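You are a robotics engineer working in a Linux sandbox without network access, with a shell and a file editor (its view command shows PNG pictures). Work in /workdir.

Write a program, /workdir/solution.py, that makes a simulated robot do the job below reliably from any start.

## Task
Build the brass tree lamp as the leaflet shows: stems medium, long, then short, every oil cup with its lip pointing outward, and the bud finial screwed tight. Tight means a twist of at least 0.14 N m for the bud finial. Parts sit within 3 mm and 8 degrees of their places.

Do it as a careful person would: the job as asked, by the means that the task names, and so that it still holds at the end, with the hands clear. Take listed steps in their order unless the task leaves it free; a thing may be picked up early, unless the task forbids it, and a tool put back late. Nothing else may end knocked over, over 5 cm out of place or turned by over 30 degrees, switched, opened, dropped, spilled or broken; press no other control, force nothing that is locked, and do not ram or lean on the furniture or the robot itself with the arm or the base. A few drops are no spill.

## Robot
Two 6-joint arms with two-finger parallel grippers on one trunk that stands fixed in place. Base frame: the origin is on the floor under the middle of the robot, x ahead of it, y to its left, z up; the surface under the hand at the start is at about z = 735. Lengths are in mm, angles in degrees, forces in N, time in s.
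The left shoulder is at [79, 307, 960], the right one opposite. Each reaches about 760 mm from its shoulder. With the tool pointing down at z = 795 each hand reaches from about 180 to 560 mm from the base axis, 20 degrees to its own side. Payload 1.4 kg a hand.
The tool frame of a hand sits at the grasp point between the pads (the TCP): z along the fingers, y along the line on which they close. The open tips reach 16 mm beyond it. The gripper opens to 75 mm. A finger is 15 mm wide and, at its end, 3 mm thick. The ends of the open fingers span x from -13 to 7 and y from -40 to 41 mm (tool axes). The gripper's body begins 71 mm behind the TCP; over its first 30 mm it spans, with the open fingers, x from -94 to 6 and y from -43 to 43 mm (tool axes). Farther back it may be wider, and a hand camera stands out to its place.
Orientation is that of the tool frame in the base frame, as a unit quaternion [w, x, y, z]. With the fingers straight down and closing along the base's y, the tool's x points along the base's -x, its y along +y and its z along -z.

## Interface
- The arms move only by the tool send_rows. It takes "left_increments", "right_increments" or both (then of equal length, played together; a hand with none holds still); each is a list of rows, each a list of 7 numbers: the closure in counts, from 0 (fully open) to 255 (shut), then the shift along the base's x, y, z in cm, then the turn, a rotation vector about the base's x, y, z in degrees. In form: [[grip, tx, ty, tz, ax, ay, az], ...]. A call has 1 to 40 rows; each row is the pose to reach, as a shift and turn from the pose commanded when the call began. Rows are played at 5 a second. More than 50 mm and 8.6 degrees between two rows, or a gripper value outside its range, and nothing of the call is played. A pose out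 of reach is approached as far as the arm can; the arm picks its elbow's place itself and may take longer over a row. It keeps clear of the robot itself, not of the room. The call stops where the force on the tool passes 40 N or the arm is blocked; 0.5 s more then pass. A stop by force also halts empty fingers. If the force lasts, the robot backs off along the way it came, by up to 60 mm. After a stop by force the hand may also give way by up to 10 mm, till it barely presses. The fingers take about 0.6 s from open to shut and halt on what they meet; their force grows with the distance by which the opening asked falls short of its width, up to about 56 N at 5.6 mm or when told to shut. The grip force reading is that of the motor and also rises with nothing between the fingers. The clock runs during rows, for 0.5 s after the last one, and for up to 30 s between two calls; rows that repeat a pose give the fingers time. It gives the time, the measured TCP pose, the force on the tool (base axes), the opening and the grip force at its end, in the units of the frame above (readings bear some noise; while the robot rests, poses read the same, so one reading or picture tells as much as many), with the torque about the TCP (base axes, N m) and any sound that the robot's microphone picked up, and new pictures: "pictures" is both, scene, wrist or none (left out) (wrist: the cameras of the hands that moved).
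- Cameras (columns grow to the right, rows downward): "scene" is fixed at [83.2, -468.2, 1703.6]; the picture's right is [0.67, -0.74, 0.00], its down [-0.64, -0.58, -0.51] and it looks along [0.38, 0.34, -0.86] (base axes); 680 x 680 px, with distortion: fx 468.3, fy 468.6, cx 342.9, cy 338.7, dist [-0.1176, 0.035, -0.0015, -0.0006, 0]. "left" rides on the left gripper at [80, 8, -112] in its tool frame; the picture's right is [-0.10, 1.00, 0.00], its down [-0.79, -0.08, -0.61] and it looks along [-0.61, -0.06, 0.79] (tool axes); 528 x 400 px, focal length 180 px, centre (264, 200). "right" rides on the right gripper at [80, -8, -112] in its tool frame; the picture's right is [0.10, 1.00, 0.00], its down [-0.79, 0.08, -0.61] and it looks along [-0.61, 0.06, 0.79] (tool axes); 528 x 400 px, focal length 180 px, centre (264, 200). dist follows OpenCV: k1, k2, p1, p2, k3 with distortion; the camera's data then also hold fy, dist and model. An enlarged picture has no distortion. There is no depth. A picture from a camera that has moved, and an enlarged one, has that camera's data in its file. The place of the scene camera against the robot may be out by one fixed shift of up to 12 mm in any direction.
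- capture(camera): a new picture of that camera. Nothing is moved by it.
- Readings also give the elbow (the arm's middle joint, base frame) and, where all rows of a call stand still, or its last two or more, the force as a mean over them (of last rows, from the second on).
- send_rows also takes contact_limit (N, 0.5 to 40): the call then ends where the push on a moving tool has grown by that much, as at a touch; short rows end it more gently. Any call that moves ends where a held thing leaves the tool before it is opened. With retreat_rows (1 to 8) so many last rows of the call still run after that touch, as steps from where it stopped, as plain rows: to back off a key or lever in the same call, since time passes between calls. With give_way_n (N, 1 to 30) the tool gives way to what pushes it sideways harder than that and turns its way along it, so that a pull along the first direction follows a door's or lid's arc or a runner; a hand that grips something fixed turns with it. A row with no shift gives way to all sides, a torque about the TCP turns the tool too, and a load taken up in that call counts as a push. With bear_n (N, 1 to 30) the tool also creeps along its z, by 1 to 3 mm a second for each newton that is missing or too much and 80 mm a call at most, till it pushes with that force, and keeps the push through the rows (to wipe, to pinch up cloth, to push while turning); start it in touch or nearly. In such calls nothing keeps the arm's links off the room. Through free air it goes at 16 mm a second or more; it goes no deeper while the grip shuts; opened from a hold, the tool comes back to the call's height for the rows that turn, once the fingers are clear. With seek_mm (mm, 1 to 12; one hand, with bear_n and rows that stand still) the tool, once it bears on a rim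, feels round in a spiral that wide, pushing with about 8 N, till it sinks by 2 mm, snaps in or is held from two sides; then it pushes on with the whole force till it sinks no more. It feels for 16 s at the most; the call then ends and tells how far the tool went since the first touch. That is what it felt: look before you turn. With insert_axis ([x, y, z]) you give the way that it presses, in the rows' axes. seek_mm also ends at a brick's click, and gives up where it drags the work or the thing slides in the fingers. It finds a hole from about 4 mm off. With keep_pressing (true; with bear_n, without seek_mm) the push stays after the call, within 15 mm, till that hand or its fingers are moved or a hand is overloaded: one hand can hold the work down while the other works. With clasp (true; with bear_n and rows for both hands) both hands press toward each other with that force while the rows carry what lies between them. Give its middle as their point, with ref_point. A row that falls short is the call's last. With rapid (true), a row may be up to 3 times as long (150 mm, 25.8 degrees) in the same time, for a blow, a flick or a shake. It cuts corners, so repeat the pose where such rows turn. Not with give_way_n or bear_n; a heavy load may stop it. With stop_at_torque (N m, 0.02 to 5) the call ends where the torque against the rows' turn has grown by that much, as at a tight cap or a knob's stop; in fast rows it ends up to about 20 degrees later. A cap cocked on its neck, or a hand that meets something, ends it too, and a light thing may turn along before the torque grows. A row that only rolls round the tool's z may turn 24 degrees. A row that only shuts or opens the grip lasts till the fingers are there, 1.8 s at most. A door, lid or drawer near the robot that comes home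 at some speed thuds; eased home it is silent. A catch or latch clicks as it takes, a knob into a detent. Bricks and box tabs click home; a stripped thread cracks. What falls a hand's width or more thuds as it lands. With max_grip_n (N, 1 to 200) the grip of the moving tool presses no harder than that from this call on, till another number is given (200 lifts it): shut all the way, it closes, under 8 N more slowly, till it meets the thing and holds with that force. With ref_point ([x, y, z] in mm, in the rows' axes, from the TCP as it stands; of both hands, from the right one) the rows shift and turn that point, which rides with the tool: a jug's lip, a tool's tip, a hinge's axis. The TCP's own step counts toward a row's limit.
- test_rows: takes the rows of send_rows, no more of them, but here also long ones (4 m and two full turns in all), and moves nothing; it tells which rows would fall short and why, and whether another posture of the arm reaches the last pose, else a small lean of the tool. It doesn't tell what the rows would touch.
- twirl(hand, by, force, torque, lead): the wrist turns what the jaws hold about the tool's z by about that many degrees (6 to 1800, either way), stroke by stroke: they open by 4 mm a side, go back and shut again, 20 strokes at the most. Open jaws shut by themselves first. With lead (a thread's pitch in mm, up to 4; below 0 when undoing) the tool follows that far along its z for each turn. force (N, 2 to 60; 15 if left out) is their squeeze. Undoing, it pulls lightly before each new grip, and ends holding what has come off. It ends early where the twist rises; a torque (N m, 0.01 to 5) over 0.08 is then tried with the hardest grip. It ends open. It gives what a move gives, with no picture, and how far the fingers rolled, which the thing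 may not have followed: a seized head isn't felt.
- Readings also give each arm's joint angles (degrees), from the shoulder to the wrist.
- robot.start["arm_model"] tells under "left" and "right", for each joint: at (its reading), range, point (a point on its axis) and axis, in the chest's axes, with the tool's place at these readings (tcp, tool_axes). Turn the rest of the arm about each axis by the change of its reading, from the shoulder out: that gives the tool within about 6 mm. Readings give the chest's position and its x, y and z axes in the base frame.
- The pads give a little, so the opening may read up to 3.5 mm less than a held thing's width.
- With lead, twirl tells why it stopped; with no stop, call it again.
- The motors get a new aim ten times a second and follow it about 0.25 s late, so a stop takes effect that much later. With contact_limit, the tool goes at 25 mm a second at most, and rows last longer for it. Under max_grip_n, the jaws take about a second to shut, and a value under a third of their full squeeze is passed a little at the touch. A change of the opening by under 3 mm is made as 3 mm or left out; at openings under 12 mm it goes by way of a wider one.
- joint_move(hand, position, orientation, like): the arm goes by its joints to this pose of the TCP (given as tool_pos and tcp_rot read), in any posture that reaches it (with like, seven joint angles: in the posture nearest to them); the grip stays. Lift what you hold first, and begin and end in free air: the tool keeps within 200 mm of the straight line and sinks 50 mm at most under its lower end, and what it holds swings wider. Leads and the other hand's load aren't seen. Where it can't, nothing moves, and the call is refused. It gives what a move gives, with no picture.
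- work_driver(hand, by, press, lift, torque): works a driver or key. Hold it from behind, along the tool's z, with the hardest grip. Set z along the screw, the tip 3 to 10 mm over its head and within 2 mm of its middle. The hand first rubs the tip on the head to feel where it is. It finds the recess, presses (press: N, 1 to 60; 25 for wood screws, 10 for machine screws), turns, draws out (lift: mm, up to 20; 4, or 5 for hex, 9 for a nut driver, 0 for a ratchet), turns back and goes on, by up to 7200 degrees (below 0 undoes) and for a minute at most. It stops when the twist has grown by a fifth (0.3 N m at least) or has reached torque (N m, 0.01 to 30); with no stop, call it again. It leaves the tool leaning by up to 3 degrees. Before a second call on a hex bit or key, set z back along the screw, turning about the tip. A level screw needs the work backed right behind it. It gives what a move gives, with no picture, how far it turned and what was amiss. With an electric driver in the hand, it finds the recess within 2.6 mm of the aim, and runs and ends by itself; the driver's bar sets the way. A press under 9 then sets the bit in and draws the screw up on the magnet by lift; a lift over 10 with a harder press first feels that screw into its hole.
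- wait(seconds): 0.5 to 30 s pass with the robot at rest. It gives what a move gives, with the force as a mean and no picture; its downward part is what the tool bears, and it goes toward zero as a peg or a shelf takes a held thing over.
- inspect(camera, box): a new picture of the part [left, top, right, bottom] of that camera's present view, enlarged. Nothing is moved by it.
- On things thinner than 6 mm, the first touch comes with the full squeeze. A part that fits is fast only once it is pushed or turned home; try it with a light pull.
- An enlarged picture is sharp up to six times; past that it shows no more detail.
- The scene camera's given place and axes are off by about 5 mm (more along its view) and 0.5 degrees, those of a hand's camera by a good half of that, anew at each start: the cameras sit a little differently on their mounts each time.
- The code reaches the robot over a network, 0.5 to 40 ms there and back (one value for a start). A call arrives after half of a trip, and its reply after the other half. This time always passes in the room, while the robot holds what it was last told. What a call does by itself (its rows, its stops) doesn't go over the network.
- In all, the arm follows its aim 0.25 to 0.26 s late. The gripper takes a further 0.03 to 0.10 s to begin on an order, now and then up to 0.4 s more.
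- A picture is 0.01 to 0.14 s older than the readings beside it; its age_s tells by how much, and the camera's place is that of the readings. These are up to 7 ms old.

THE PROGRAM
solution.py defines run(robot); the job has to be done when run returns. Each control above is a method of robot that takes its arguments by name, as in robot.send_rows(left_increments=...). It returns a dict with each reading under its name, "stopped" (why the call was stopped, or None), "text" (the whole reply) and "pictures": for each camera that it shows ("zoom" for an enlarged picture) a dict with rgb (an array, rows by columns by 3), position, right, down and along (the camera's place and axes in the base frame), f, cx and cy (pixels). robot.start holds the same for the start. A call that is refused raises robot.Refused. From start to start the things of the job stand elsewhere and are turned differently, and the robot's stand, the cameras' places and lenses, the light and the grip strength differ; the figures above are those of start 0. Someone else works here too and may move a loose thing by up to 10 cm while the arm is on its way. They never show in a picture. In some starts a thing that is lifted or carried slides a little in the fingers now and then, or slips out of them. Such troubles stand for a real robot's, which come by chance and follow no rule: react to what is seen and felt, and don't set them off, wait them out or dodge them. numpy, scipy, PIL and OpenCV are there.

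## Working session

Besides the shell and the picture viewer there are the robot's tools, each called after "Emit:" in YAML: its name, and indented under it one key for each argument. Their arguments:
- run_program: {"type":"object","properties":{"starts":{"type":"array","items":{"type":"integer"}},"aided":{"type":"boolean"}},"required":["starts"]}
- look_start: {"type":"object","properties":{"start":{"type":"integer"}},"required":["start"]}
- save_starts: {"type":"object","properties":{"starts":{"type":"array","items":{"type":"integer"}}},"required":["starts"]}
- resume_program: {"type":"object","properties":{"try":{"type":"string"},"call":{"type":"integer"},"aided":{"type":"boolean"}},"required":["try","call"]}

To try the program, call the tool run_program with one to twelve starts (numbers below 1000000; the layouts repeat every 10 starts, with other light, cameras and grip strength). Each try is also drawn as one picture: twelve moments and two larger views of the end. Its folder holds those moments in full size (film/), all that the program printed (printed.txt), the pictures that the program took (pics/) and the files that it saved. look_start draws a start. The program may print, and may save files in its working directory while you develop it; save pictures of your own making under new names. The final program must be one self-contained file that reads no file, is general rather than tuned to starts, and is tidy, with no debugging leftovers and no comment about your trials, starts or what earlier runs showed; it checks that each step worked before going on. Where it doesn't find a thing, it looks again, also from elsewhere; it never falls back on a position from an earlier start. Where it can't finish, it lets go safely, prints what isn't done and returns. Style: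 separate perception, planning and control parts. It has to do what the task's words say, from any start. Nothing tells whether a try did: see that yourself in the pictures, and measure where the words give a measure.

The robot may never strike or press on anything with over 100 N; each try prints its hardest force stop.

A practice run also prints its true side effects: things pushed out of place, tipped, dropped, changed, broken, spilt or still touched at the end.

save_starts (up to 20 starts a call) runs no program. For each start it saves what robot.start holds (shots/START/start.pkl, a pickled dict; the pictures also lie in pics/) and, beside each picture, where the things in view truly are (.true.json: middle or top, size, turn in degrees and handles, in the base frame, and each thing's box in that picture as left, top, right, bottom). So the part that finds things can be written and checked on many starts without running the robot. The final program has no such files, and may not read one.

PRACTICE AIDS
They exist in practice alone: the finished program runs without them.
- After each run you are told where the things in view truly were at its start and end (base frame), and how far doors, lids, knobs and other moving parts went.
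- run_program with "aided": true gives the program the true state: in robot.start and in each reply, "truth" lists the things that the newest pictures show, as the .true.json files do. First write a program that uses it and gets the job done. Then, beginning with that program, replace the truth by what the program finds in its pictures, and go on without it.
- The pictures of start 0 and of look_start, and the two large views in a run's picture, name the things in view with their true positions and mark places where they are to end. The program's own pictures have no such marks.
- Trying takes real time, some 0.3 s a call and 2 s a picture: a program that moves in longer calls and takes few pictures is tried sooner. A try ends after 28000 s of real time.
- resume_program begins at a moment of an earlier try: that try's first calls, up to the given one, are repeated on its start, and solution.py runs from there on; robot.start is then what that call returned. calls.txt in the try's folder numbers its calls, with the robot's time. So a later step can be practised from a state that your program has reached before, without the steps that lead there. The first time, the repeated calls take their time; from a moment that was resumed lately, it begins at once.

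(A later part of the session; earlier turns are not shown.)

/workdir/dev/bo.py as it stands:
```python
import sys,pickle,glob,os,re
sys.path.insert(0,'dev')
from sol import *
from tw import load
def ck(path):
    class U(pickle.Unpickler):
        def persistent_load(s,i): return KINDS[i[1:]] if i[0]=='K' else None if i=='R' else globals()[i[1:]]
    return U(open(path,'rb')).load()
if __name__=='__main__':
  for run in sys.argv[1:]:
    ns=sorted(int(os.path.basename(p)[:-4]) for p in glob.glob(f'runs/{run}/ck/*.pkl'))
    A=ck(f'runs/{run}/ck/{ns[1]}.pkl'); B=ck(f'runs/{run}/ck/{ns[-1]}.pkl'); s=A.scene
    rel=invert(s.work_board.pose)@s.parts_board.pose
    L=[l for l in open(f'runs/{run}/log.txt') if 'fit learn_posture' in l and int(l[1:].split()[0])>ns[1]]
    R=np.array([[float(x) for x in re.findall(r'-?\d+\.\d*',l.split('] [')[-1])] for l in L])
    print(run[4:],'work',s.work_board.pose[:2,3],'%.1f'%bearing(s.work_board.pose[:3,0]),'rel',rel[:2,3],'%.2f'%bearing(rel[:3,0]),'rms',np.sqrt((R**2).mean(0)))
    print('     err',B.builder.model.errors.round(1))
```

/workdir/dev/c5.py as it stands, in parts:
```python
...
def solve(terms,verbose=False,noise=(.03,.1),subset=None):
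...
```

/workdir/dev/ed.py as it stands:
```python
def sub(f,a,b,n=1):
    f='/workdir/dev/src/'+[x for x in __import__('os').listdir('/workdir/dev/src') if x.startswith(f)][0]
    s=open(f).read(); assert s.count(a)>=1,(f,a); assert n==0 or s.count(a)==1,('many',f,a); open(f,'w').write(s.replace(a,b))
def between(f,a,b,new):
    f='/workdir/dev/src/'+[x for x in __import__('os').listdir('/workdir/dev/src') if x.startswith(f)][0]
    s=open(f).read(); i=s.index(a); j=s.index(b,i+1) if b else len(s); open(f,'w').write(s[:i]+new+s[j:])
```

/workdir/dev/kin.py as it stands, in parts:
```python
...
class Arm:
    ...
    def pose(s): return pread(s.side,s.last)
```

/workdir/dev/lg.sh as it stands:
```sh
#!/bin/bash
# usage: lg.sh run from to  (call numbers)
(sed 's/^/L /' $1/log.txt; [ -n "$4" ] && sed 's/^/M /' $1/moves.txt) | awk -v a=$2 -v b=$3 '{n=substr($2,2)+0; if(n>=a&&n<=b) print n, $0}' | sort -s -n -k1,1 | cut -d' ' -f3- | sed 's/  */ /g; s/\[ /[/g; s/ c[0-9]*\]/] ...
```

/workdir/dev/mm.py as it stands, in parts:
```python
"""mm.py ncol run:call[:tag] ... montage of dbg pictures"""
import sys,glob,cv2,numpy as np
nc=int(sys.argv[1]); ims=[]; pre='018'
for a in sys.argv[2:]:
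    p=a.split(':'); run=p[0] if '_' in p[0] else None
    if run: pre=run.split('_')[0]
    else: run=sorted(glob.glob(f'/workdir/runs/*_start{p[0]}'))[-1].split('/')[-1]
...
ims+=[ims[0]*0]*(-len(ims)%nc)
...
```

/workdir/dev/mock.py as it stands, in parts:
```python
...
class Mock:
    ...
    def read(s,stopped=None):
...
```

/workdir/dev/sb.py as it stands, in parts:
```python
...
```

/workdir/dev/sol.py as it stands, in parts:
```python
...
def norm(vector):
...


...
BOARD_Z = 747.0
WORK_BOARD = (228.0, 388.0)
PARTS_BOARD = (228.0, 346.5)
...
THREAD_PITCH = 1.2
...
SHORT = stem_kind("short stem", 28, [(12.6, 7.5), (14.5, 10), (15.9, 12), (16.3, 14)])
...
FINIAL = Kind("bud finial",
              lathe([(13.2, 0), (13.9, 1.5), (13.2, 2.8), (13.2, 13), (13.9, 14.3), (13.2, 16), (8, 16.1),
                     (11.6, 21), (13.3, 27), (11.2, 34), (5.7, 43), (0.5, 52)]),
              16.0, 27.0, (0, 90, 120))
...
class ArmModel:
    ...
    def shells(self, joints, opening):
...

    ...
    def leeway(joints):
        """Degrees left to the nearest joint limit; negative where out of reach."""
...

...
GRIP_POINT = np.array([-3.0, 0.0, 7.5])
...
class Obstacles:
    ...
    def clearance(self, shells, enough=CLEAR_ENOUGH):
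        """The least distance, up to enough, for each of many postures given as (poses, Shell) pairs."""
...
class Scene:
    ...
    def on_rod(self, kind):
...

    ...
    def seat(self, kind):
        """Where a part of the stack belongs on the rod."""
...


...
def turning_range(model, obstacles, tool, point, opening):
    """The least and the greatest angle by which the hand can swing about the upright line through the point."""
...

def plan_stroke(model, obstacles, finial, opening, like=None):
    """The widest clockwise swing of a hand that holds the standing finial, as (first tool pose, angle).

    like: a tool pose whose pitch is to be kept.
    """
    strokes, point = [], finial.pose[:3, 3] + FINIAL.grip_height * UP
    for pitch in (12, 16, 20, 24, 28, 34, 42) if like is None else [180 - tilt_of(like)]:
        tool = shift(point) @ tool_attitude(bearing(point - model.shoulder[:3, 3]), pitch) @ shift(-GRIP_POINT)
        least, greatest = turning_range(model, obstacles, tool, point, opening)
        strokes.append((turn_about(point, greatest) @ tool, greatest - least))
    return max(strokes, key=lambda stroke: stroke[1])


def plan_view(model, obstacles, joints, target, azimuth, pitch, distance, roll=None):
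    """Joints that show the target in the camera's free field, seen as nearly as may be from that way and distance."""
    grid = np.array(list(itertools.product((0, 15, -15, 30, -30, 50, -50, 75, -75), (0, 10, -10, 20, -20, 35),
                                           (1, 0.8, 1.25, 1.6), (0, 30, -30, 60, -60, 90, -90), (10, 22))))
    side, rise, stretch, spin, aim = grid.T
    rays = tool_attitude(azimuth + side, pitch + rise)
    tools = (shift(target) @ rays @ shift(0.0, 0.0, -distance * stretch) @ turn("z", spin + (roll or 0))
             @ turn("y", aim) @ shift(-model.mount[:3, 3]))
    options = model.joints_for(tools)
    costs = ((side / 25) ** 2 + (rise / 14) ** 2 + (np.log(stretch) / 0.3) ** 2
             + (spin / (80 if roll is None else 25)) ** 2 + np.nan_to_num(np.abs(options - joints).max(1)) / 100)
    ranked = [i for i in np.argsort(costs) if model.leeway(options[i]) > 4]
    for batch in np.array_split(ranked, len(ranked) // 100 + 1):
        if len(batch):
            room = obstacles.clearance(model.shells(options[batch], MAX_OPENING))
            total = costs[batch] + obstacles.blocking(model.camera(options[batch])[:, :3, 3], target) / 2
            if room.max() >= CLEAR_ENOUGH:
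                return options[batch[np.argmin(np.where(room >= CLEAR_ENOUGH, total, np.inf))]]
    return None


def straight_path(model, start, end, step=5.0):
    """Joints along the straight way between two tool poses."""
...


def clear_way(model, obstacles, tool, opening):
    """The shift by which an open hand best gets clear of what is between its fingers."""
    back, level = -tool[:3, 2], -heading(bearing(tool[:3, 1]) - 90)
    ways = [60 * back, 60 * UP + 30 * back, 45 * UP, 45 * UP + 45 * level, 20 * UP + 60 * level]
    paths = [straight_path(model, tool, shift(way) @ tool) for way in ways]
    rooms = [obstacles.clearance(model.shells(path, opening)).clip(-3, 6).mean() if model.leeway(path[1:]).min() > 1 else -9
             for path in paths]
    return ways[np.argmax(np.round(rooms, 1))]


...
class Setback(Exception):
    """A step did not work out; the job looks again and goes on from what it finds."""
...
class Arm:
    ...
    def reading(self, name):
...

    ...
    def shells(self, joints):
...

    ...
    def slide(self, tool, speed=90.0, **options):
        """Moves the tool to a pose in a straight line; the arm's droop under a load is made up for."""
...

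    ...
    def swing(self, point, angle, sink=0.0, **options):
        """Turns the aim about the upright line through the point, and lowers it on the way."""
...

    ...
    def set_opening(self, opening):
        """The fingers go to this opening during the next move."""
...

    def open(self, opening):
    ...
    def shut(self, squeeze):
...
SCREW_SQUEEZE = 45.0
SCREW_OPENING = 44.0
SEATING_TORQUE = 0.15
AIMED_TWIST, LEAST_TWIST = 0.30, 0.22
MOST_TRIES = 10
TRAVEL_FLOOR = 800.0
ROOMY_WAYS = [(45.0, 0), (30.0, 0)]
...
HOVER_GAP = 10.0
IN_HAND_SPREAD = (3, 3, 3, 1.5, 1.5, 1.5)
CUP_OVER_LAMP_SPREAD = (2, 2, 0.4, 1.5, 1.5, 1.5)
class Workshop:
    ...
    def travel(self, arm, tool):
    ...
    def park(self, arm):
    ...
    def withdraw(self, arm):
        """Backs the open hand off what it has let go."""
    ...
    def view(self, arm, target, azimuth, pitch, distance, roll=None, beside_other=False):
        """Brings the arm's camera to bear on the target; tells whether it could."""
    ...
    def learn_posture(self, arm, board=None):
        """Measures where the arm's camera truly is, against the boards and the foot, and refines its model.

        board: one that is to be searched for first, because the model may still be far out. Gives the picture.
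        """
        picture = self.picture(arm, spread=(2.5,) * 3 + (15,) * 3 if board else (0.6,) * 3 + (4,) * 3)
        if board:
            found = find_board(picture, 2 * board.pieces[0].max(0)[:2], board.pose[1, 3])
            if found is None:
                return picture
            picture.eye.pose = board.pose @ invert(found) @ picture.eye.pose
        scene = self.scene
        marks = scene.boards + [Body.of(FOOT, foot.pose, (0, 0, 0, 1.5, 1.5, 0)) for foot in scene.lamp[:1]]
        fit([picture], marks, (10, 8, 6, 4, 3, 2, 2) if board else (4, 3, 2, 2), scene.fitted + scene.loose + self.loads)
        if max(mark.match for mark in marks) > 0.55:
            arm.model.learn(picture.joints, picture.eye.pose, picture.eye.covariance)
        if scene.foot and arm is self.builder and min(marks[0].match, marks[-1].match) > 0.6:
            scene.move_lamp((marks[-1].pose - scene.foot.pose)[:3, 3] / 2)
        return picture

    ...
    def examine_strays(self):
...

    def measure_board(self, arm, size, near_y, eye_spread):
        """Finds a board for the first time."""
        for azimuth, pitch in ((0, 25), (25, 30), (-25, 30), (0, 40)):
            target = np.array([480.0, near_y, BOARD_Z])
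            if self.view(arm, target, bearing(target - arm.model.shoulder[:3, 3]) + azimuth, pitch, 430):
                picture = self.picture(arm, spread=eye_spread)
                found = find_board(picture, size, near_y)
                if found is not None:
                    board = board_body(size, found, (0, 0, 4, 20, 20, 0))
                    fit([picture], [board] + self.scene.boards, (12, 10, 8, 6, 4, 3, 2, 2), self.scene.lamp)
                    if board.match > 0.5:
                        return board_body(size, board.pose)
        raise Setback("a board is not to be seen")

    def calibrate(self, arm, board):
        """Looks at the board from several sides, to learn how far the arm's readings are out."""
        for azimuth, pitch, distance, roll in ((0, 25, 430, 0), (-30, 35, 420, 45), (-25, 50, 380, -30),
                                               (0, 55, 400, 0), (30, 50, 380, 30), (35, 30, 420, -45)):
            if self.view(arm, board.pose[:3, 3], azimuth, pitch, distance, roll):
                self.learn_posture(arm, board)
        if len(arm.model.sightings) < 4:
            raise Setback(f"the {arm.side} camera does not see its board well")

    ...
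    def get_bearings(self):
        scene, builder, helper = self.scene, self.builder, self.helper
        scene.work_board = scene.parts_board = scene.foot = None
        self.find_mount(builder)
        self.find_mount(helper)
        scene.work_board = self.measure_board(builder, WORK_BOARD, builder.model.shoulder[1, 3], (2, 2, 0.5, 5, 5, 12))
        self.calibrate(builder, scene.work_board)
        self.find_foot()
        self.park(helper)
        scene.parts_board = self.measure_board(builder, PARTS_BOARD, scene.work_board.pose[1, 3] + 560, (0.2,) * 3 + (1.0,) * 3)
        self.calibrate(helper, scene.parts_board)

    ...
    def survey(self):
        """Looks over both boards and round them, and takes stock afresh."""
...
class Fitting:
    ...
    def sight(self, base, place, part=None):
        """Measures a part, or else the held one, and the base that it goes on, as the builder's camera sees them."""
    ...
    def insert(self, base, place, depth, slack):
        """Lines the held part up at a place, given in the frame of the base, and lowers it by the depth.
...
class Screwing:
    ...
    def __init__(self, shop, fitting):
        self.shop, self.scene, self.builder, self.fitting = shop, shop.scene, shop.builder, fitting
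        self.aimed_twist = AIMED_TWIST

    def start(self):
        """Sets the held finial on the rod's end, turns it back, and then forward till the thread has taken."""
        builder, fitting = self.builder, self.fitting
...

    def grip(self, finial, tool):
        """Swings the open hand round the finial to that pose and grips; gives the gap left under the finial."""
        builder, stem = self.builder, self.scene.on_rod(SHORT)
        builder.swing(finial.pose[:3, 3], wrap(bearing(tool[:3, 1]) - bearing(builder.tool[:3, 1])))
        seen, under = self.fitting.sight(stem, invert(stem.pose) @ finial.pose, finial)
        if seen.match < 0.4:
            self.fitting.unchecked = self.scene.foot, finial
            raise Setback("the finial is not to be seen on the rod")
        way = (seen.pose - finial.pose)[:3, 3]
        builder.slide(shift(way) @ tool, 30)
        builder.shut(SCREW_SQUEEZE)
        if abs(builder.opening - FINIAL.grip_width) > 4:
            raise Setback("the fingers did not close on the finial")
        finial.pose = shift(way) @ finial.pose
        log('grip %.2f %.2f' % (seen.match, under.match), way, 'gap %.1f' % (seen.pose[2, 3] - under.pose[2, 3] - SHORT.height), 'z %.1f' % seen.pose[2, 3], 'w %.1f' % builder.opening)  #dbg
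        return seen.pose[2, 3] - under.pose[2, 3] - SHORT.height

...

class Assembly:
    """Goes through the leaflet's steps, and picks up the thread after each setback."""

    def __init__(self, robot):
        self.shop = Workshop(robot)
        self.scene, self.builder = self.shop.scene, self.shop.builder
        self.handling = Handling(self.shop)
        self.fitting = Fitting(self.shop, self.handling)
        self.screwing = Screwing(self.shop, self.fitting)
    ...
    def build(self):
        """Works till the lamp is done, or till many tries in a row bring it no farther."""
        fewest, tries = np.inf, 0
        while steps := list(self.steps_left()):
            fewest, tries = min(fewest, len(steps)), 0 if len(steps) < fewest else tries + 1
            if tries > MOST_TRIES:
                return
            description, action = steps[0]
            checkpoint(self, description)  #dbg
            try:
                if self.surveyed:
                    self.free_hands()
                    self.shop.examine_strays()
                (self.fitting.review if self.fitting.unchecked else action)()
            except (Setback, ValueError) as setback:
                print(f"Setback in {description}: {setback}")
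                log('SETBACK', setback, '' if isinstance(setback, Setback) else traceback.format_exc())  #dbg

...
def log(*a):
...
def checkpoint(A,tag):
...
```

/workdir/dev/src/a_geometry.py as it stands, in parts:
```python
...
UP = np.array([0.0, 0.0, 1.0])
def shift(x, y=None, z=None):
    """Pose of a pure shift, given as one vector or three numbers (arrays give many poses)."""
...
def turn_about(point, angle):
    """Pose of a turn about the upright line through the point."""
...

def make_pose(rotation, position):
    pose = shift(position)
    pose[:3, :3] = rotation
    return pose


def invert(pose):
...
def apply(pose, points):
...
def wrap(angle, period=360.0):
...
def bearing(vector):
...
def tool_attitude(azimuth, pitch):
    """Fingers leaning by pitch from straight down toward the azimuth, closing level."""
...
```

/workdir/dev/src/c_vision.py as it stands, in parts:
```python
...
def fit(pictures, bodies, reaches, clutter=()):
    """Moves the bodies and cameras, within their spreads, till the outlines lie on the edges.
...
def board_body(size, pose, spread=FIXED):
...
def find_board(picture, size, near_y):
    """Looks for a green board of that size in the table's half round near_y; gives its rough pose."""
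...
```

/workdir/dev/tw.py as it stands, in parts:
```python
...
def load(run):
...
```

```bash
cd /workdir/dev
sed -n 40,76p src/a_geometry.py; cat > e40.py <<'E'
from ed import *
sub('a_','''def make_pose(''','''def pivot_of(start, end, near):
    """The point, at the height of near, about whose upright line a pose has turned from start to end."""
    motion = end @ invert(start)
    way = apply(motion, near[None])[0] - near
    return near + np.r_[np.linalg.solve(np.eye(2) - motion[:2, :2], way[:2]), 0]


def make_pose(''')
between('d_','def plan_stroke(','def plan_view(','''def plan_screwing(model, obstacles, finial, opening):
    """The tool pose on the standing finial from which the hand can swing the farthest, both ways together."""
    point = finial.pose[:3, 3] + FINIAL.grip_height * UP
    pitches = np.array([12, 16, 20, 24, 28, 34, 42.0])
    tools = shift(point) @ tool_attitude(bearing(point - model.shoulder[:3, 3]), pitches) @ shift(-GRIP_POINT)
    return max(tools, key=lambda tool: np.ptp(turning_range(model, obstacles, tool, point, opening)))


''')
sub('d_','''    """The shift by which an open hand best gets clear of what is between its fingers."""''','''    """The shift by which an open hand best gets clear of what is between its fingers; zero if it reaches none."""''')
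sub('d_','''    paths = [straight_path(model, tool, shift(way) @ tool) for way in ways]
    rooms = [obstacles.clearance(model.shells(path, opening)).clip(-3, 6).mean() if model.leeway(path[1:]).min() > 1 else -9
             for path in paths]
    return ways[np.argmax(np.round(rooms, 1))]
''','''    paths = [straight_path(model, tool, shift(way) @ tool) for way in ways]
    options = [(round(obstacles.clearance(model.shells(path, opening)).clip(-3, 6).mean(), 1), way)
               for way, path in zip(ways, paths) if model.leeway(path[1:]).min() > 1]
    return max(options, key=lambda option: option[0], default=(0, np.zeros(3)))[1]
''')
between('f_','    def measure_board(','    def calibrate(','''    def measure_board(self, size, near_y, aim_y, eye_spread):
        """Finds a board for the first time, against the one that is known already, if any."""
        for azimuth, pitch in ((0, 25), (20, 25), (-20, 25), (0, 40)):
            if self.view(self.builder, np.array([480.0, aim_y, BOARD_Z]), azimuth, pitch, 430, 0):
                picture = self.picture(self.builder, spread=eye_spread)
                found = find_board(picture, size, near_y)
                if found is not None:
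                    boards = [board_body(size, found, (0, 0, 4, 20, 20, 0))] + self.scene.boards
                    fit([picture], boards, (12, 10, 8, 6, 4, 3, 2, 2), self.scene.lamp)
                    if min(board.match for board in boards) > 0.5:
                        return board_body(size, boards[0].pose)
        raise Setback("a board is not to be seen")

''')
sub('f_','''        scene.work_board = self.measure_board(builder, WORK_BOARD, builder.model.shoulder[1, 3], (2, 2, 0.5, 5, 5, 12))
''','''        y = builder.model.shoulder[1, 3]
        scene.work_board = self.measure_board(WORK_BOARD, y, y, (2, 2, 0.5, 5, 5, 12))
''')
sub('f_','''        scene.parts_board = self.measure_board(builder, PARTS_BOARD, scene.work_board.pose[1, 3] + 560, (0.2,) * 3 + (1.0,) * 3)
''','''        y = scene.work_board.pose[1, 3]
        scene.parts_board = self.measure_board(PARTS_BOARD, y + BOARDS_APART, y + BOARDS_APART / 2, POSTURE_SPREAD)
''')
sub('f_','''spread=(2.5,) * 3 + (15,) * 3 if board else (0.6,) * 3 + (4,) * 3)''','''spread=(2.5, 2.5, 2.5, 15, 15, 15) if board else POSTURE_SPREAD)''')
sub('f_','''IN_HAND_SPREAD = (3''','''BOARDS_APART = 560.0
POSTURE_SPREAD = (0.6, 0.6, 0.6, 4, 4, 4)
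IN_HAND_SPREAD = (3''')
sub('f_','''MOST_TRIES = 10
''','''MOST_STROKES = 40
MOST_TRIES = 12
''')
sub('g_','''        self.aimed_twist = AIMED_TWIST

''','''        self.aimed_twist = AIMED_TWIST
        self.finial = self.axis = self.midway = None

''')
between('g_','    def grip(self, finial, tool):','class Assembly:','''    def sight(self):
        """The way from where the finial is thought to be to where it is seen, and the gap under it."""
        stem, finial = self.scene.on_rod(SHORT), self.finial
        seen, under = self.fitting.sight(stem, invert(stem.pose) @ finial.pose, finial)
        log('finial seen %.2f %.2f' % (seen.match, under.match), (seen.pose - finial.pose)[:3, 3], 'gap %.1f' % (seen.pose[2, 3] - under.pose[2, 3] - SHORT.height))  #dbg
        if seen.match < 0.4:
            self.fitting.unchecked = self.scene.foot, finial
            raise Setback("the finial is not to be seen on the rod")
        return (seen.pose - finial.pose)[:3, 3], seen.pose[2, 3] - under.pose[2, 3] - SHORT.height

    def approach(self, obstacles):
        """Brings the open hand round the finial, midway between the ends of a stroke."""
        builder = self.builder
        self.shop.park(self.shop.helper)
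        tool = plan_screwing(builder.model, obstacles, self.finial, SCREW_OPENING)
        builder.set_opening(SCREW_OPENING + 10)
        self.shop.travel(builder, shift(clear_way(builder.model, obstacles, tool, SCREW_OPENING)) @ tool)
        builder.slide(tool, 60)
        way, _ = self.sight()
        self.midway, self.axis = shift(way) @ tool, self.finial.pose[:3, 3] + way + FINIAL.grip_height * UP

    def let_go(self, angle):
        """Opens the hand and swings it round the finial, till it stands at that angle from midway."""
        builder = self.builder
        builder.open(SCREW_OPENING)
        builder.swing(self.axis, angle - wrap(bearing(builder.tool[:3, 1]) - bearing(self.midway[:3, 1])))
        builder.slide(turn_about(self.axis, angle) @ self.midway, 30)

    def grip(self, angle):
        self.let_go(angle)
        self.builder.shut(SCREW_SQUEEZE)
        checkpoint(self.assembly, 'stroke')  #dbg
        if abs(self.builder.opening - FINIAL.grip_width) > 4:
            self.fitting.unchecked = self.scene.foot, self.finial
            raise Setback("the fingers did not close on the finial")

    @property
    def way_left(self):
        return self.finial.pose[2, 3] - self.scene.seat(FINIAL)[2, 3]

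    def stroke(self, first, last, **options):
        """Turns the finial from one angle of the hand to another; tells whether a rising twist stopped that.

        The soft arm follows the rod, so the way that the hand takes tells where the rod truly is.
        """
        builder, sink = self.builder, THREAD_PITCH * (first - last) / 360
        self.grip(first)
        start = builder.tool
        stopped = builder.swing(self.axis, last - first, sink + 0.4, **options)
        log('stroke', first, last, stopped and 'STOP', builder.lag, builder.reading('moment'), 'felt', (pivot_of(start, builder.tool, self.axis) - self.axis)[:2], 'left %.1f' % self.way_left, 'w %.1f' % builder.opening)  #dbg
        if stopped and "torque" not in stopped:
            raise Setback(f"the hand stopped in a stroke: {stopped}")
        if not stopped:
            down = shift(0, 0, -min(sink, self.way_left))
            self.finial.pose, self.midway = down @ self.finial.pose, down @ self.midway
            self.axis += min(abs(first - last) / 150, 0.7) * (pivot_of(start, builder.tool, self.axis) - self.axis)
        return bool(stopped)

    def is_down(self):
        """Whether the finial has been turned far enough to be on the stem, or is seen to be."""
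        if self.way_left < 3:
            return True
        self.let_go(0)
        return self.sight()[1] < 3.5

    def pull_tight(self, first, last):
        """Turns on in small steps till the twist is well over what is asked; tells whether it came to that."""
        twists = []
        self.grip(first)
        for _ in range(int(min(first - last, 60) / 3)):
            self.builder.swing(self.axis, -3.0)
            twists.append(self.builder.twist)
            log('  twist', self.builder.lag, self.builder.reading('moment'), 'w %.1f' % self.builder.opening, '%.2f' % twists[-1])  #dbg
            if len(twists) > 5 and np.mean(twists[-3:]) > self.aimed_twist:
                return True
        self.aimed_twist = max(self.aimed_twist - 0.04, LEAST_TWIST)
        return False

    def screw_down(self, obstacles):
        """Makes strokes till the finial is tight. One that binds before it is down has started askew, and is undone."""
        for number in range(MOST_STROKES):
            forward, back = turning_range(self.builder.model, obstacles, self.midway, self.axis, SCREW_OPENING)
            if back - forward < 30:
                raise Setback("there is no room to turn the finial")
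            if not self.stroke(back if number or forward > -30 else 0, forward, stop_at_torque=SEATING_TORQUE):
                continue
            if not self.is_down():
                for _ in range(2):
                    self.stroke(forward, back)
            elif self.pull_tight(back, forward):
                return
        raise Setback("the finial does not come tight")

    def tighten(self):
        self.finial, self.fitting.side_view = self.scene.on_rod(FINIAL), False
        obstacles = self.scene.obstacles(self.finial)
        self.approach(obstacles)
        try:
            self.screw_down(obstacles)
        finally:
            self.let_go(0)
            self.shop.withdraw(self.builder)


''')
sub('g_','''                    self.shop.examine_strays()
''','''                    self.shop.examine_strays()
                    if tries and tries % 4 == 0 and self.scene.on_rod(FINIAL) is None:
                        self.shop.survey()
''')
E
python3 e40.py && cd .. && python3 dev/build.py && (python3 dev/mock.py 3 1 2>&1 | tail -5; grep "measure_board\|stroke\|finial seen\|SETBACK" /tmp/mock3/log.txt | grep -v CKPT | cut -c1-190 | head -24)
```

```text
    pose = np.tile(np.eye(4), np.shape(angle) + (1, 1))
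    pose[..., i, i] = pose[..., j, j] = np.cos(angle)
    pose[..., j, i] = np.sin(angle)
    pose[..., i, j] = -np.sin(angle)
    return pose


def turn_about(point, angle):
    """Pose of a turn about the upright line through the point."""
    return shift(point) @ turn("z", angle) @ shift(-point)


def make_pose(rotation, position):
    pose = shift(position)
    pose[:3, :3] = rotation
    return pose


def invert(pose):
    return np.linalg.inv(pose)


def apply(pose, points):
    return points @ np.swapaxes(pose[..., :3, :3], -1, -2) + pose[..., None, :3, 3]


def nudge(pose, twist):
    """The pose turned about its own origin by twist[:3] and shifted by twist[3:]."""
    rotation = Rotation.from_rotvec(twist[:3], degrees=True).as_matrix()
    return make_pose(rotation @ pose[:3, :3], pose[:3, 3] + twist[3:])


def twist_between(start, end):
    """The twist that nudges start onto end."""
    rotation = Rotation.from_matrix(end[..., :3, :3] @ np.swapaxes(start[..., :3, :3], -1, -2))
    return np.concatenate([rotation.as_rotvec(degrees=True), end[..., :3, 3] - start[..., :3, 3]], -1)

   MOCK on rod bud finial off [-0.56  0.44 -0.97] tilt 0.2 yaw -174
   MOCK grip bud finial [-2.41  0.64 -0.22]
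   MOCK on rod bud finial off [ 0.87 -0.34 -0.3 ] tilt 0.0 yaw 168
The lamp is built and the finial is tight.
mock time 921.9000000000569 cpu 131.699724833
[6 7s c2]   fit measure_board [0.92] [ -0.39  -1.75  -0.02  -0.56   0.2  -12.25]
[24 31s c6]   fit measure_board [0.82 0.88] [-0.17 -0.08 -0.13 -0.13  1.21 -1.44]
[603 651s c123] first stroke -75.0 75.0
[613 666s c124] finial seen 0.96 0.86 [ 0.19 -0.54 -3.36] gap 5.0
[618 672s c125] stroke 0 -75.0 None [-0.04 -0.06 -0.19 -0.12 -0.78  0.15] [0.01 0.06 0.02] felt [-0.69 -0.55] left 7.7 w 27.2
[623 684s c125] stroke 72.0 -75.0 None [ 0.02  0.02  0.01  0.2  -0.2  -0.03] [-0.02  0.02  0.01] felt [ 0.17 -0.5 ] left 7.4 w 27.3
[628 696s c125] stroke 72.0 -75.0 None [-0.12 -0.11 -0.07  0.41 -1.25  0.67] [ 0.   -0.    0.05] felt [-0.11 -0.24] left 7.0 w 27.3
[633 708s c125] stroke 72.0 -75.0 None [ 0.01  0.21  0.09 -0.27  0.38 -0.91] [-0.04 -0.    0.04] felt [-0.15 -0.1 ] left 6.5 w 27.3
[638 720s c126] stroke 72.0 -75.0 None [-0.08 -0.09 -0.08  0.31 -0.58  0.33] [ 0.02  0.04 -0.01] felt [ 0.02 -0.64] left 6.0 w 27.3
[643 732s c126] stroke 72.0 -75.0 None [ 0.01  0.09  0.07 -0.34  0.66 -0.48] [-0.02  0.02 -0.02] felt [0.17 0.59] left 5.5 w 27.2
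[648 744s c127] stroke 72.0 -75.0 None [ 0.07 -0.13  0.01  0.16  0.18  0.59] [-0.02 -0.03 -0.04] felt [0.59 0.01] left 5.0 w 27.3
[653 756s c127] stroke 72.0 -75.0 None [ 0.08 -0.03 -0.02  0.17  0.59  0.04] [ 0.05  0.01 -0.02] felt [0.58 0.12] left 4.5 w 27.3
[658 768s c127] stroke 72.0 -75.0 None [-0.1  -0.03  0.04 -0.18  0.14  0.31] [0.02 0.02 0.04] felt [-0.08  0.19] left 4.0 w 27.3
[663 779s c128] stroke 72.0 -75.0 None [ 0.06 -0.05 -0.05  0.4   0.25 -0.65] [-0.01 -0.06 -0.  ] felt [0.04 0.02] left 3.5 w 27.3
[668 791s c128] stroke 72.0 -75.0 None [-0.06 -0.06  0.01 -0.05  0.11  0.26] [-0.02  0.03  0.03] felt [-0.29  0.15] left 3.0 w 27.2
[673 803s c128] stroke 72.0 -75.0 None [ 0.06  0.09 -0.   -0.24 -0.27 -0.15] [ 0.01  0.02 -0.03] felt [ 0.04 -0.33] left 2.5 w 27.3
[678 816s c129] stroke 75.0 -78.0 None [ 0.1  -0.17 -0.08  0.92  0.04 -0.3 ] [-0.02  0.02 -0.02] felt [ 0.5 -0.1] left 2.1 w 27.3
[683 828s c129] stroke 75.0 -78.0 None [-0.06  0.07  0.01 -0.34 -0.28 -0.11] [-0.02 -0.    0.01] felt [-0.34  0.22] left 1.5 w 27.2
[688 840s c129] stroke 75.0 -78.0 None [ 0.08 -0.06  0.11  0.09  1.15  0.18] [ 0.03 -0.02  0.03] felt [0.24 0.65] left 1.0 w 27.3
[693 852s c130] stroke 75.0 -78.0 None [-0.02 -0.05  0.03 -0.44  0.09  0.74] [-0.01  0.01  0.  ] felt [-0.17  0.48] left 0.5 w 27.3
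[698 865s c130] stroke 75.0 -78.0 None [ 0.07  0.06  0.03 -0.35  0.34  0.38] [ 0.01 -0.01 -0.01] felt [ 0.03 -0.04] left 0.0 w 27.3
[703 877s c131] stroke 75.0 -78.0 None [ 0.07 -0.02  0.07  0.11  0.36 -0.38] [-0.03  0.03 -0.04] felt [0.04 0.05] left 0.0 w 27.3
[708 889s c131] stroke 75.0 -78.0 None [-0.05  0.07 -0.03 -0.39 -0.12 -0.17] [-0.03 -0.01 -0.01] felt [ 0.16 -0.26] left 0.0 w 27.2
[713 902s c131] stroke 75.0 -78.0 STOP [0. 0. 0. 0. 0. 0.] [ 0.    0.   -0.04] felt [0.   0.16] left 0.0 w 27.3
```

```bash
cd /workdir; python3 dev/cy.py 019_start49 | cut -c1-200; python3 dev/sb.py 019_start47 019_start49 | cut -c1-200 | head -40
```

```text
== 019_start49
224 lo   45  lu +0 t1 (-0.3) in +0 t1 se +0 t1 ck +0 t0 (-1.6) m0.76 end +0
321 lo  -45  lu -1 t4 (+0.3) in -2 t4 se -2 t4 ck +1 t0 (+1.9) m0.68 end +9
372 lo  135  lu -1 t2 (-0.3) in -1 t1 se -1 t1 ck -1 t0 (+3.5) m0.80 end +0
429 lo -135  lu +0 t1 (+0.3) in -1 t1 se -1 t1 ck -1 t0 (-0.4) m0.74 end +0
551 up    0  lu +0 t1 (-0.3) in +0 t1 se +0 t1 ck +0 t0 (-2.3) m0.78 end +0
605 up  120  lu -2 t0 (-0.2) in -2 t0 se -2 t0 ck -2 t0 (-4.2) m0.78 end -2
656 up -120  lu +0 t1 (-0.1) in +1 t1 se +1 t1 ck +1 t0 (+6.1) m0.76 end +1
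659 up -120  ck +1 t0 (+8.1) m0.66 end +1
661 up -120  ck +1 t0 (+0.3) m0.88 end +1
===== 019_start47
[61 89s c29] MOVE medium stem(641,-253 t80) r c28 a=114 wp=39 az=8 -> (287,-617 t80)
     [64 97s c29] look medium stem 0.95 [0.31 -3.71 -0.1 0.15 1.67 -2.63]
     [64 97s c29] SETBACK the medium stem needs another grasp 
[151 208s c36] MOVE oil cup(573,253 t0) l c14 a=32 wp=32 az=-1 -> (280,-18 t0)
     [156 216s c36] look oil cup 0.81 [-0.04 0.12 0.25 1.57 -0.43 -1.7 ]
     [159 221s c37] gripped oil cup width 40.5 of 41.0 [0.1 0.32 -0.07 -0.75 -0.04 -0.28]
     [160 223s c37] STOPPED stopped in row 6 (left hand): the held thing left the tool; the commanded pose is now the measured one
     [160 223s c37] SETBACK the oil cup slipped out of the fingers 
[309 399s c56] MOVE oil cup(306,-13 t0) r c5 a=24 wp=24 az=-270 -> goal
     [326 430s c57] sight 0.40 0.96 [0.02 -0.16 0.04 -0.45 0.02 0.62]
     [326 430s c57] line up [0.66 0.12 0.36 -1.06 2.88 -5.45] base [0.36 0.15 -0.07 -0.45 1.28 -0.87]
     [329 432s c58] sight 0.35 0.96 [0.55 0.13 -0.21 0.63 -0.42 -1.03]
     [329 432s c58] SETBACK the oil cup and its place are not to be seen 
[379 492s c64] MOVE oil cup(356,274 t42) l c17 a=-8 wp=34 az=5 -> (400,78 t0)
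     [384 501s c64] look oil cup 0.85 [-0.61 0.57 -3.39 -5.38 -1.79 2.52]
     [387 506s c64] gripped oil cup width 41.2 of 41.0 [-0.03 0.01 -0.26 0.06 -0.26 -0.07]
     [388 509s c64] STOPPED stopped in row 5 (left hand): the held thing left the tool; the commanded pose is now the measured one
     [388 509s c64] SETBACK the oil cup slipped out of the fingers 
[424 549s c73] MOVE oil cup(399,77 t0) r c4 a=24 wp=24 az=20 -> goal
     [430 557s c74] look oil cup 0.94 [-0.04 0.14 0.25 -0.36 1.16 -1.44]
     [433 562s c74] gripped oil cup width 40.5 of 41.0 [-0.02 0.06 0.01 -0.16 1.21 -0.82]
     [434 564s c74] STOPPED stopped in row 6 (right hand): the held thing left the tool; the commanded pose is now the measured one
     [434 564s c74] SETBACK the oil cup slipped out of the fingers 
[638 808s c92] MOVE oil cup(306,-8 t0) r c5 a=24 wp=24 az=-270 -> goal
     [674 844s c95] CHECK oil cup 0.70 0.91 [-0.5 -6.21 3.89 3.57 1.2 -1.32] base [1.61 0.42 0.15 -0.86 -0.04 -0.44]
     [676 846s c95] CHECK oil cup 0.71 0.92 [1.2 -2.21 7.03 0.58 1.77 -0.24] base [0.68 0.48 -0.16 -0.04 -1.42 -0.05]
     [679 854s c95] CHECK oil cup 0.85 0.80 [-0.44 3.43 6.24 4.54 0.25 -4.56] base [2.06 0.02 0.94 -2.98 1.14 1.31]
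     [679 854s c95] SETBACK the oil cup did not stay in its place 
[679 854s c96] MOVE oil cup(455,-213 t4) r c7 a=24 wp=22 az=-34 -> goal
     [695 873s c98] sight 0.35 0.94 [0.03 -2.9 0.12 0.26 0.49 -3.23]
     [695 873s c98] line up [2.31 2.24 -0.67 2.06 0.32 -9.12] base [0.19 0.07 -0.85 -0.54 1.9 -0.47]
     [698 875s c99] sight 0.30 0.96 [0.92 -0.2 -0.24 -0.36 0.07 0.16]
     [698 875s c99] SETBACK the oil cup and its place are not to be seen 
[853 1070s c111] MOVE bud finial(615,-362 t127) r c31 a=148 wp=21 az=-2 -> (405,-449 t127)
     [856 1074s c111] look bud finial 0.90 [-0.01 4.84 -0.01 -0.99 2.82 4.36]
     [856 1074s c111] SETBACK the bud finial needs another grasp 
[878 1098s c113] MOVE bud finial(412,-468 t132) r c6 a=90 wp=42 az=-114 -> goal
     [883 1103s c113] look bud finial 0.67 [-7.55 3.7 0.18 3.15 5.76 -5.38]
     [886 1108s c113] gripped bud finial width 22.8 of 27.0 [0. 0.1 -0.02 -0.07 0.04 0.04]
```

```bash
cd /workdir; cat > dev/when.py <<'E'
"""when.py RUN...: calls in which a fitted cup or crown moved while not being handled"""
import sys; sys.path.insert(0,'dev')
from tw import *
for run in sys.argv[1:]:
    C=load(run); last={}; print('==',run)
    for n in sorted(C):
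        for t in C[n][2].get('truth') or []:
            if t['name']=='brass oil cup' and t['centre'][2]>840 and t.get('tilt',0)<3:
                c=np.array(t['centre'],float); key=next((k for k in last if np.linalg.norm(np.array(k)-c)<14),None)
                if key and abs((t['yaw']-last[key][1]+180)%360-180)>=3 and n-last[key][2]>12: print(' ',last[key][0],'->',n,key,last[key][1],'->',t['yaw'],c)
                key=key or tuple(c); last[key]=(n,t['yaw'],last.get(key,(0,0,n))[2])
E
python3 dev/when.py $(cd runs; ls -d 018* 019*) 2>&1 | sed 's/np.float64//g' | cut -c1-120 | head -50
```

```text
== 018_start30
  234 -> 399 ((290.0), (-124.0), (842.0)) 93.0 -> -111.0 [ 291. -131.  841.]
== 018_start31
== 018_start33
  594 -> 752 ((445.0), (-370.0), (965.0)) -120.0 -> -117.0 [ 452. -364.  966.]
  609 -> 754 ((445.0), (-371.0), (951.0)) -126.0 -> -115.0 [ 448. -363.  948.]
  755 -> 758 ((445.0), (-371.0), (951.0)) -115.0 -> -119.0 [ 450. -365.  945.]
  789 -> 790 ((448.0), (-364.0), (932.0)) -128.0 -> -132.0 [ 450. -362.  932.]
  884 -> 921 ((540.0), (-307.0), (932.0)) 3.0 -> 7.0 [ 540. -302.  932.]
  920 -> 921 ((421.0), (-373.0), (848.0)) -132.0 -> -136.0 [ 421. -373.  848.]
  884 -> 985 ((445.0), (-371.0), (951.0)) -119.0 -> -116.0 [ 448. -363.  946.]
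  884 -> 999 ((448.0), (-364.0), (932.0)) -130.0 -> -116.0 [ 454. -366.  931.]
  998 -> 1001 ((540.0), (-307.0), (932.0)) 7.0 -> 2.0 [ 541. -309.  933.]
  999 -> 1001 ((448.0), (-364.0), (932.0)) -116.0 -> -123.0 [ 449. -364.  931.]
== 018_start34
== 018_start36
  580 -> 875 ((453.0), (-208.0), (930.0)) 120.0 -> 105.0 [ 461. -204.  932.]
  920 -> 925 ((439.0), (-308.0), (932.0)) -134.0 -> -131.0 [ 435. -305.  932.]
  1226 -> 1748 ((300.0), (-600.0), (841.0)) -70.0 -> -91.0 [ 298. -605.  841.]
== 018_start38
  913 -> 918 ((446.0), (-214.0), (932.0)) -131.0 -> -127.0 [ 435. -210.  932.]
  427 -> 955 ((415.0), (-219.0), (888.0)) -135.0 -> -145.0 [ 406. -215.  888.]
  977 -> 979 ((433.0), (-205.0), (932.0)) 170.0 -> 131.0 [ 436. -201.  932.]
  955 -> 979 ((415.0), (-219.0), (888.0)) -145.0 -> -134.0 [ 412. -220.  883.]
  979 -> 981 ((433.0), (-205.0), (932.0)) 131.0 -> 97.0 [ 439. -201.  932.]
  442 -> 981 ((417.0), (-220.0), (866.0)) -139.0 -> -135.0 [ 419. -220.  865.]
  982 -> 985 ((417.0), (-220.0), (866.0)) -135.0 -> -141.0 [ 410. -219.  858.]
  954 -> 995 ((416.0), (-220.0), (848.0)) -145.0 -> -141.0 [ 408. -216.  848.]
  995 -> 1001 ((416.0), (-220.0), (848.0)) -141.0 -> -134.0 [ 409. -217.  848.]
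  1006 -> 1008 ((433.0), (-205.0), (932.0)) 94.0 -> 122.0 [ 436. -202.  932.]
== 019_start42
== 019_start43
  213 -> 270 ((318.0), (-6.0), (841.0)) 109.0 -> -80.0 [320. -16. 841.]
== 019_start45
== 019_start47
  649 -> 690 ((447.0), (-206.0), (962.0)) 127.0 -> 98.0 [ 447. -204.  969.]
  664 -> 696 ((449.0), (-208.0), (948.0)) 127.0 -> 98.0 [ 449. -203.  945.]
  693 -> 725 ((447.0), (-206.0), (962.0)) 98.0 -> 120.0 [ 449. -209.  964.]
  696 -> 731 ((449.0), (-208.0), (948.0)) 98.0 -> 118.0 [ 448. -207.  944.]
  687 -> 738 ((445.0), (-206.0), (931.0)) 127.0 -> 118.0 [ 446. -206.  932.]
== 019_start48
  402 -> 654 ((309.0), (6.0), (841.0)) -103.0 -> -69.0 [309.   1. 842.]
== 019_start49
  299 -> 332 ((411.0), (99.0), (841.0)) -4.0 -> -155.0 [400.  96. 841.]
  332 -> 562 ((411.0), (99.0), (841.0)) -155.0 -> -95.0 [406.  95. 841.]
  722 -> 724 ((538.0), (-320.0), (848.0)) -44.0 -> -35.0 [ 540. -319.  848.]
```

```bash
cd /workdir; dev/lg.sh runs/019_start49 686 745 | cut -c1-175 | grep -v learn_posture | head -50; sed -n '/^\[72[0-7]/p' runs/019_start49/moves.txt | cut -c1-170
```

```text
[686 865s] seated F [2.7 -0.8 0.1] M [0.05 0.03 -0.03] lag [-0.11 0.19 0.02 -0.6 -0.7 -0.8]
[691 868s] CHECK short stem 0.94 0.83 [0.54 0.05 0.24 -0.38 0.83 0.02] base [-0.35 0.17 0.3 -0.52 -2.68 0.23]
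[691 868s] ==== CKPT fitting the bud finial
[691 868s] MOVE bud finial(352,-44 t93) r c11 a=90 wp=5 az=-228 -> goal
[695 875s] look bud finial 0.61 [2.72 2.4 -0.18 2.64 1.09 -1.56]
[697 877s] look bud finial 0.77 [0.23 0.2 -0.13 0.32 -1.03 0.56]
[700 882s] gripped bud finial width 26.6 of 27.0 [-0.14 -0.2 -0.15 -0.34 -0.07 1.21]
[702 884s] in hand bud finial 0.82 [0. 1.42 0.27 -1.31 0.05 0.] width 26.6
[704 890s] in hand bud finial 0.82 [0. -0.79 -0.01 0.25 0.01 0.01] width 26.6
[708 895s] sight 0.88 0.93 [-0.05 0.63 -0.03 -0.58 0.03 0.57]
[708 895s] line up [0.65 -0.37 -0.01 0.23 0.43 -6.27] base [0.47 0.51 -0.83 -2.43 2.78 0.4]
[711 897s] sight 0.89 0.92 [-0.61 -0.28 0.32 -0.4 0.11 0.76]
[711 897s] line up [-0.49 0.27 0.01 -1.11 -0.05 -0.68] base [0.38 0.48 0.41 -1.69 2.38 0.44]
[714 898s] sight 0.91 0.92 [-0.2 0. -0.42 0.11 -0.1 -0.11]
[714 898s] line up [-0.08 0.36 0. -1.08 0.05 -0.48] base [0.39 0.47 0.4 -1.8 2.39 0.49]
[716 901s] inserted 15.9 of 16.1
[716 901s] entered F [-0.1 0.3 0.3] M [-0.03 0.15 -0.04] lag [-0.17 1.61 -0.01 -0.84 -0.76 -6.51]
[719 906s] first stroke -60.0 54.0
[722 913s] seated F [2.7 0.1 0.4] M [-0.01 0.05 -0.04] lag [0.21 -0.15 -0.09 -0.1 0. 0.2]
[724 915s] TEXT heard: thud
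[726 916s] CHECK bud finial 0.00 0.87 [-0.07 0.05 -0.32 -0.02 0.13 -0.17] base [0.07 -0.02 0.31 1.16 1.89 -0.06]
[728 920s] CHECK bud finial 0.20 0.85 [-1.45 -1.16 0.11 1.1 -1.58 -2.61] base [-0.24 -0.1 0.11 0.19 -0.22 -0.55]
[730 923s] CHECK bud finial 0.01 0.87 [0.02 -0.4 0.07 0.72 1.59 -1.93] base [-0.08 0.35 0.04 -1.87 -1.41 0.09]
[732 926s] CHECK bud finial 0.02 0.71 [0.81 -0.39 -0.03 3.55 -2.3 0.19] base [-0.42 0.47 -0.17 -2.51 0.06 -1.1]
[732 926s] SETBACK the bud finial did not stay in its place 
[732 926s] ==== CKPT fitting the bud finial
[738 931s] found bud finial [530.98 -344.39 761.31] tilt 90 yaw 133 match 0.79
[744 939s] found bud finial [531.55 -342.52 760.42] tilt 91 yaw -56 match 0.87
[744 939s] MOVE bud finial(532,-343 t91) r c25 a=141 wp=50 az=65 -> (333,-59 t91)
[720 908s] r 10 lag [-0.02  0.98 -0.27 -1.12 -0.6  -4.96] F [-1.3 -0.4 -3.4] M [-0.12 -0.03 -0.03] w 25.9 q [-19.  23. 131. -79. -82.   9.]  
[721 912s] r 17 lag [-0.18  0.15  0.22 -0.67 -0.64 -0.13] F [-2.  -1.2  1.3] M [0.01 0.08 0.05] w 25.4 q [ 28.  11. 144. -71.  63.  -9.]  
[722 913s] r 2 lag [ 0.21 -0.15 -0.09 -0.1   0.    0.2 ] F [2.7 0.1 0.4] M [-0.01  0.05 -0.04] w 25.4 q [ 28.  11. 144. -71.  63.  -9.]  
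[724 915s] r 2 lag [ 0.21 -0.15 -0.09  0.4  -1.    0.4 ] F [ 1.  -0.3 -0.4] M [-0.01  0.01 -0.06] w 41.4 q [ 28.  11. 144. -71.  63.  -9.]  
[725 916s] r 5 lag [-0.04  0.13  0.16  0.34 -0.23 -0.5 ] F [-0.1  0.7  0.3] M [0.01 0.02 0.03] w 41.4 q [ 38.   8. 149. -76.  73. -12.]  
[727 920s] r 15 lag [-0.24 -0.19  0.23  0.9   0.28 -0.43] F [-2.7 -0.4 -2.2] M [-0.01 -0.04 -0.01] w 41.4 q [ 8.  5. 81. 53.  5.  0.]  
```

```bash
cd /workdir; cat > dev/fs.py <<'E'
"""fs.py RUN...: truth of the finial round the first stroke"""
import sys; sys.path.insert(0,'dev')
from tw import *
for run in sys.argv[1:]:
    C=load(run); L=open(f'runs/{run}/log.txt').read().split('\n'); M={int(l[1:].split()[0]):l for l in open(f'runs/{run}/moves.txt')}
    for n in [int(l[1:].split()[0]) for l in L if 'first stroke' in l]:
        out=[]
        for k in range(n-3,n+7):
            if k in C:
                T={t['name']:t for t in C[k][2]['truth']}; f=T.get('bud finial'); o=T.get('lamp foot')
                lag=re.findall(r'-?\d+\.\d*',M[k].split('lag')[1])[5] if k in M else ''
                if f: out.append('%s t%.0f y%.0f L%s'%((np.array(f['centre'])-np.r_[o['centre'][:2] if o else (0,0),0]).astype(int).tolist(),f.get('tilt',0),f['yaw'],lag))
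        print(run[4:],n,[l for l in L if 'first stroke' in l and l.startswith('[%d '%n)][0].split('stroke')[1],'q4',M[n].split('q [')[1].split()[3],'|',' | '.join(out[:7]))
E
python3 dev/fs.py 018_start31 018_start33 018_start34 018_start36 019_start42 019_start43 019_start47 019_start48 019_start49 | cut -c1-260; python3 dev/mm.py 3 49:713 49:717 49:723 | tail -1
```

```text
start31 715  -57.0 93.0 q4 28. | [0, 0, 1001] t0 y-41 L-2.34 | [0, 0, 1001] t0 y-41 L-0.75 | [0, 0, 1001] t0 y-41 L-1.74 | [0, 0, 1001] t0 y-40 L-1. | [0, 0, 1001] t0 y-158 L-1.2 | [0, 0, 1001] t0 y-158 L0.2 | [0, 0, 1001] t0 y-158 L0.1
start33 1141  -90.0 72.0 q4 24. | [0, 0, 1001] t0 y-90 L-3.17 | [0, 0, 1001] t0 y-90 L-2.15 | [0, 0, 1001] t0 y-90 L-2.58 | [0, 0, 1001] t0 y-87 L-2.17 | [0, 0, 1001] t0 y158 L-1.79 | [0, 0, 1001] t0 y157 L0.2 | [0, 0, 1001] t0 y158 L0.2
start34 732  -69.0 69.0 q4 -50. | [0, 0, 1001] t0 y176 L-7.62 | [0, 0, 1001] t0 y176 L-0.95 | [0, 0, 1001] t0 y176 L-7.03 | [0, 0, 1001] t0 y178 L-6.69 | [0, 0, 1001] t0 y68 L-6.33 | [0, 0, 1001] t0 y68 L-0.5 | [0, 0, 1001] t0 y68 L-0.1
start36 717  -63.0 57.0 q4 -65. | [0, 0, 1001] t0 y139 L-5.3 | [0, 0, 1001] t0 y139 L-1.15 | [0, 0, 1001] t0 y139 L-4.31 | [0, 0, 1001] t0 y138 L-2.01 | [0, 0, 1001] t0 y138 L1.19 | [0, 0, 1001] t0 y138 L0.11
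start42 707  -57.0 63.0 q4 -62. | [0, 0, 1001] t0 y126 L-6.99 | [0, 0, 1001] t0 y127 L0.85 | [0, 0, 1001] t0 y127 L-6.3 | [-1, 1, 1005] t1 y131 L-2.88 | [0, 0, 1001] t0 y22 L-5.95 | [0, 0, 1001] t0 y21 L-0.6 | [0, 0, 1001] t0 y22 L-0.9
start43 653  -75.0 84.0 q4 20. | [0, 0, 1001] t0 y-124 L-4.04 | [0, 0, 1001] t0 y-124 L0.25 | [0, 0, 1001] t0 y-124 L-3.14 | [0, 0, 1001] t0 y-120 L-3.91 | [0, 0, 1001] t0 y122 L-3. | [0, 0, 1001] t0 y122 L-0. | [0, 0, 1001] t0 y122 L-1.5
start47 928  -63.0 57.0 q4 -60. | [0, 0, 1001] t0 y-158 L-7.4 | [0, 0, 1001] t0 y-158 L-1.55 | [0, 0, 1001] t0 y-158 L-6.69 | [-1, 0, 1006] t1 y-153 L-2.25 | [1, 0, 1004] t1 y106 L-3.15 | [0, 0, 1001] t0 y105 L-3.1 | [0, 0, 1001] t0 y105 L0.1
start48 743  -54.0 90.0 q4 30. | [0, 0, 1001] t0 y-85 L-4.23 | [0, 0, 1001] t0 y-85 L-1.05 | [0, 0, 1001] t0 y-85 L-3.53 | [0, 0, 1001] t0 y-83 L-3.55 | [0, 0, 1001] t0 y158 L-2.61 | [0, 0, 1001] t0 y158 L-0.8 | [0, 0, 1001] t0 y158 L-1.3
start49 719  -60.0 54.0 q4 -68. | [0, 0, 1001] t0 y-150 L-6.51 | [0, 0, 1001] t0 y-150 L0.95 | [0, 0, 1001] t0 y-150 L-5.51 | [0, 0, 1001] t0 y-148 L-4.96 | [2, -4, 1006] t1 y109 L-0.13 | [2, -5, 1006] t1 y109 L0.2 | [52, -90, 760] t90 y-30 L0.4
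start49 790  -63.0 57.0 q4 -61. | [0, 0, 1001] t0 y-35 L-6.41 | [0, 0, 1001] t0 y-35 L0.95 | [0, 0, 1001] t0 y-35 L-5.61 | [-2, 0, 1005] t1 y-24 L-1.8 | [-1, 0, 1004] t1 y-125 L-2.06 | [-1, 1, 1002] t1 y-125 L-1.8 | [0, 0, 1001] t0 y-125 L-1.
```

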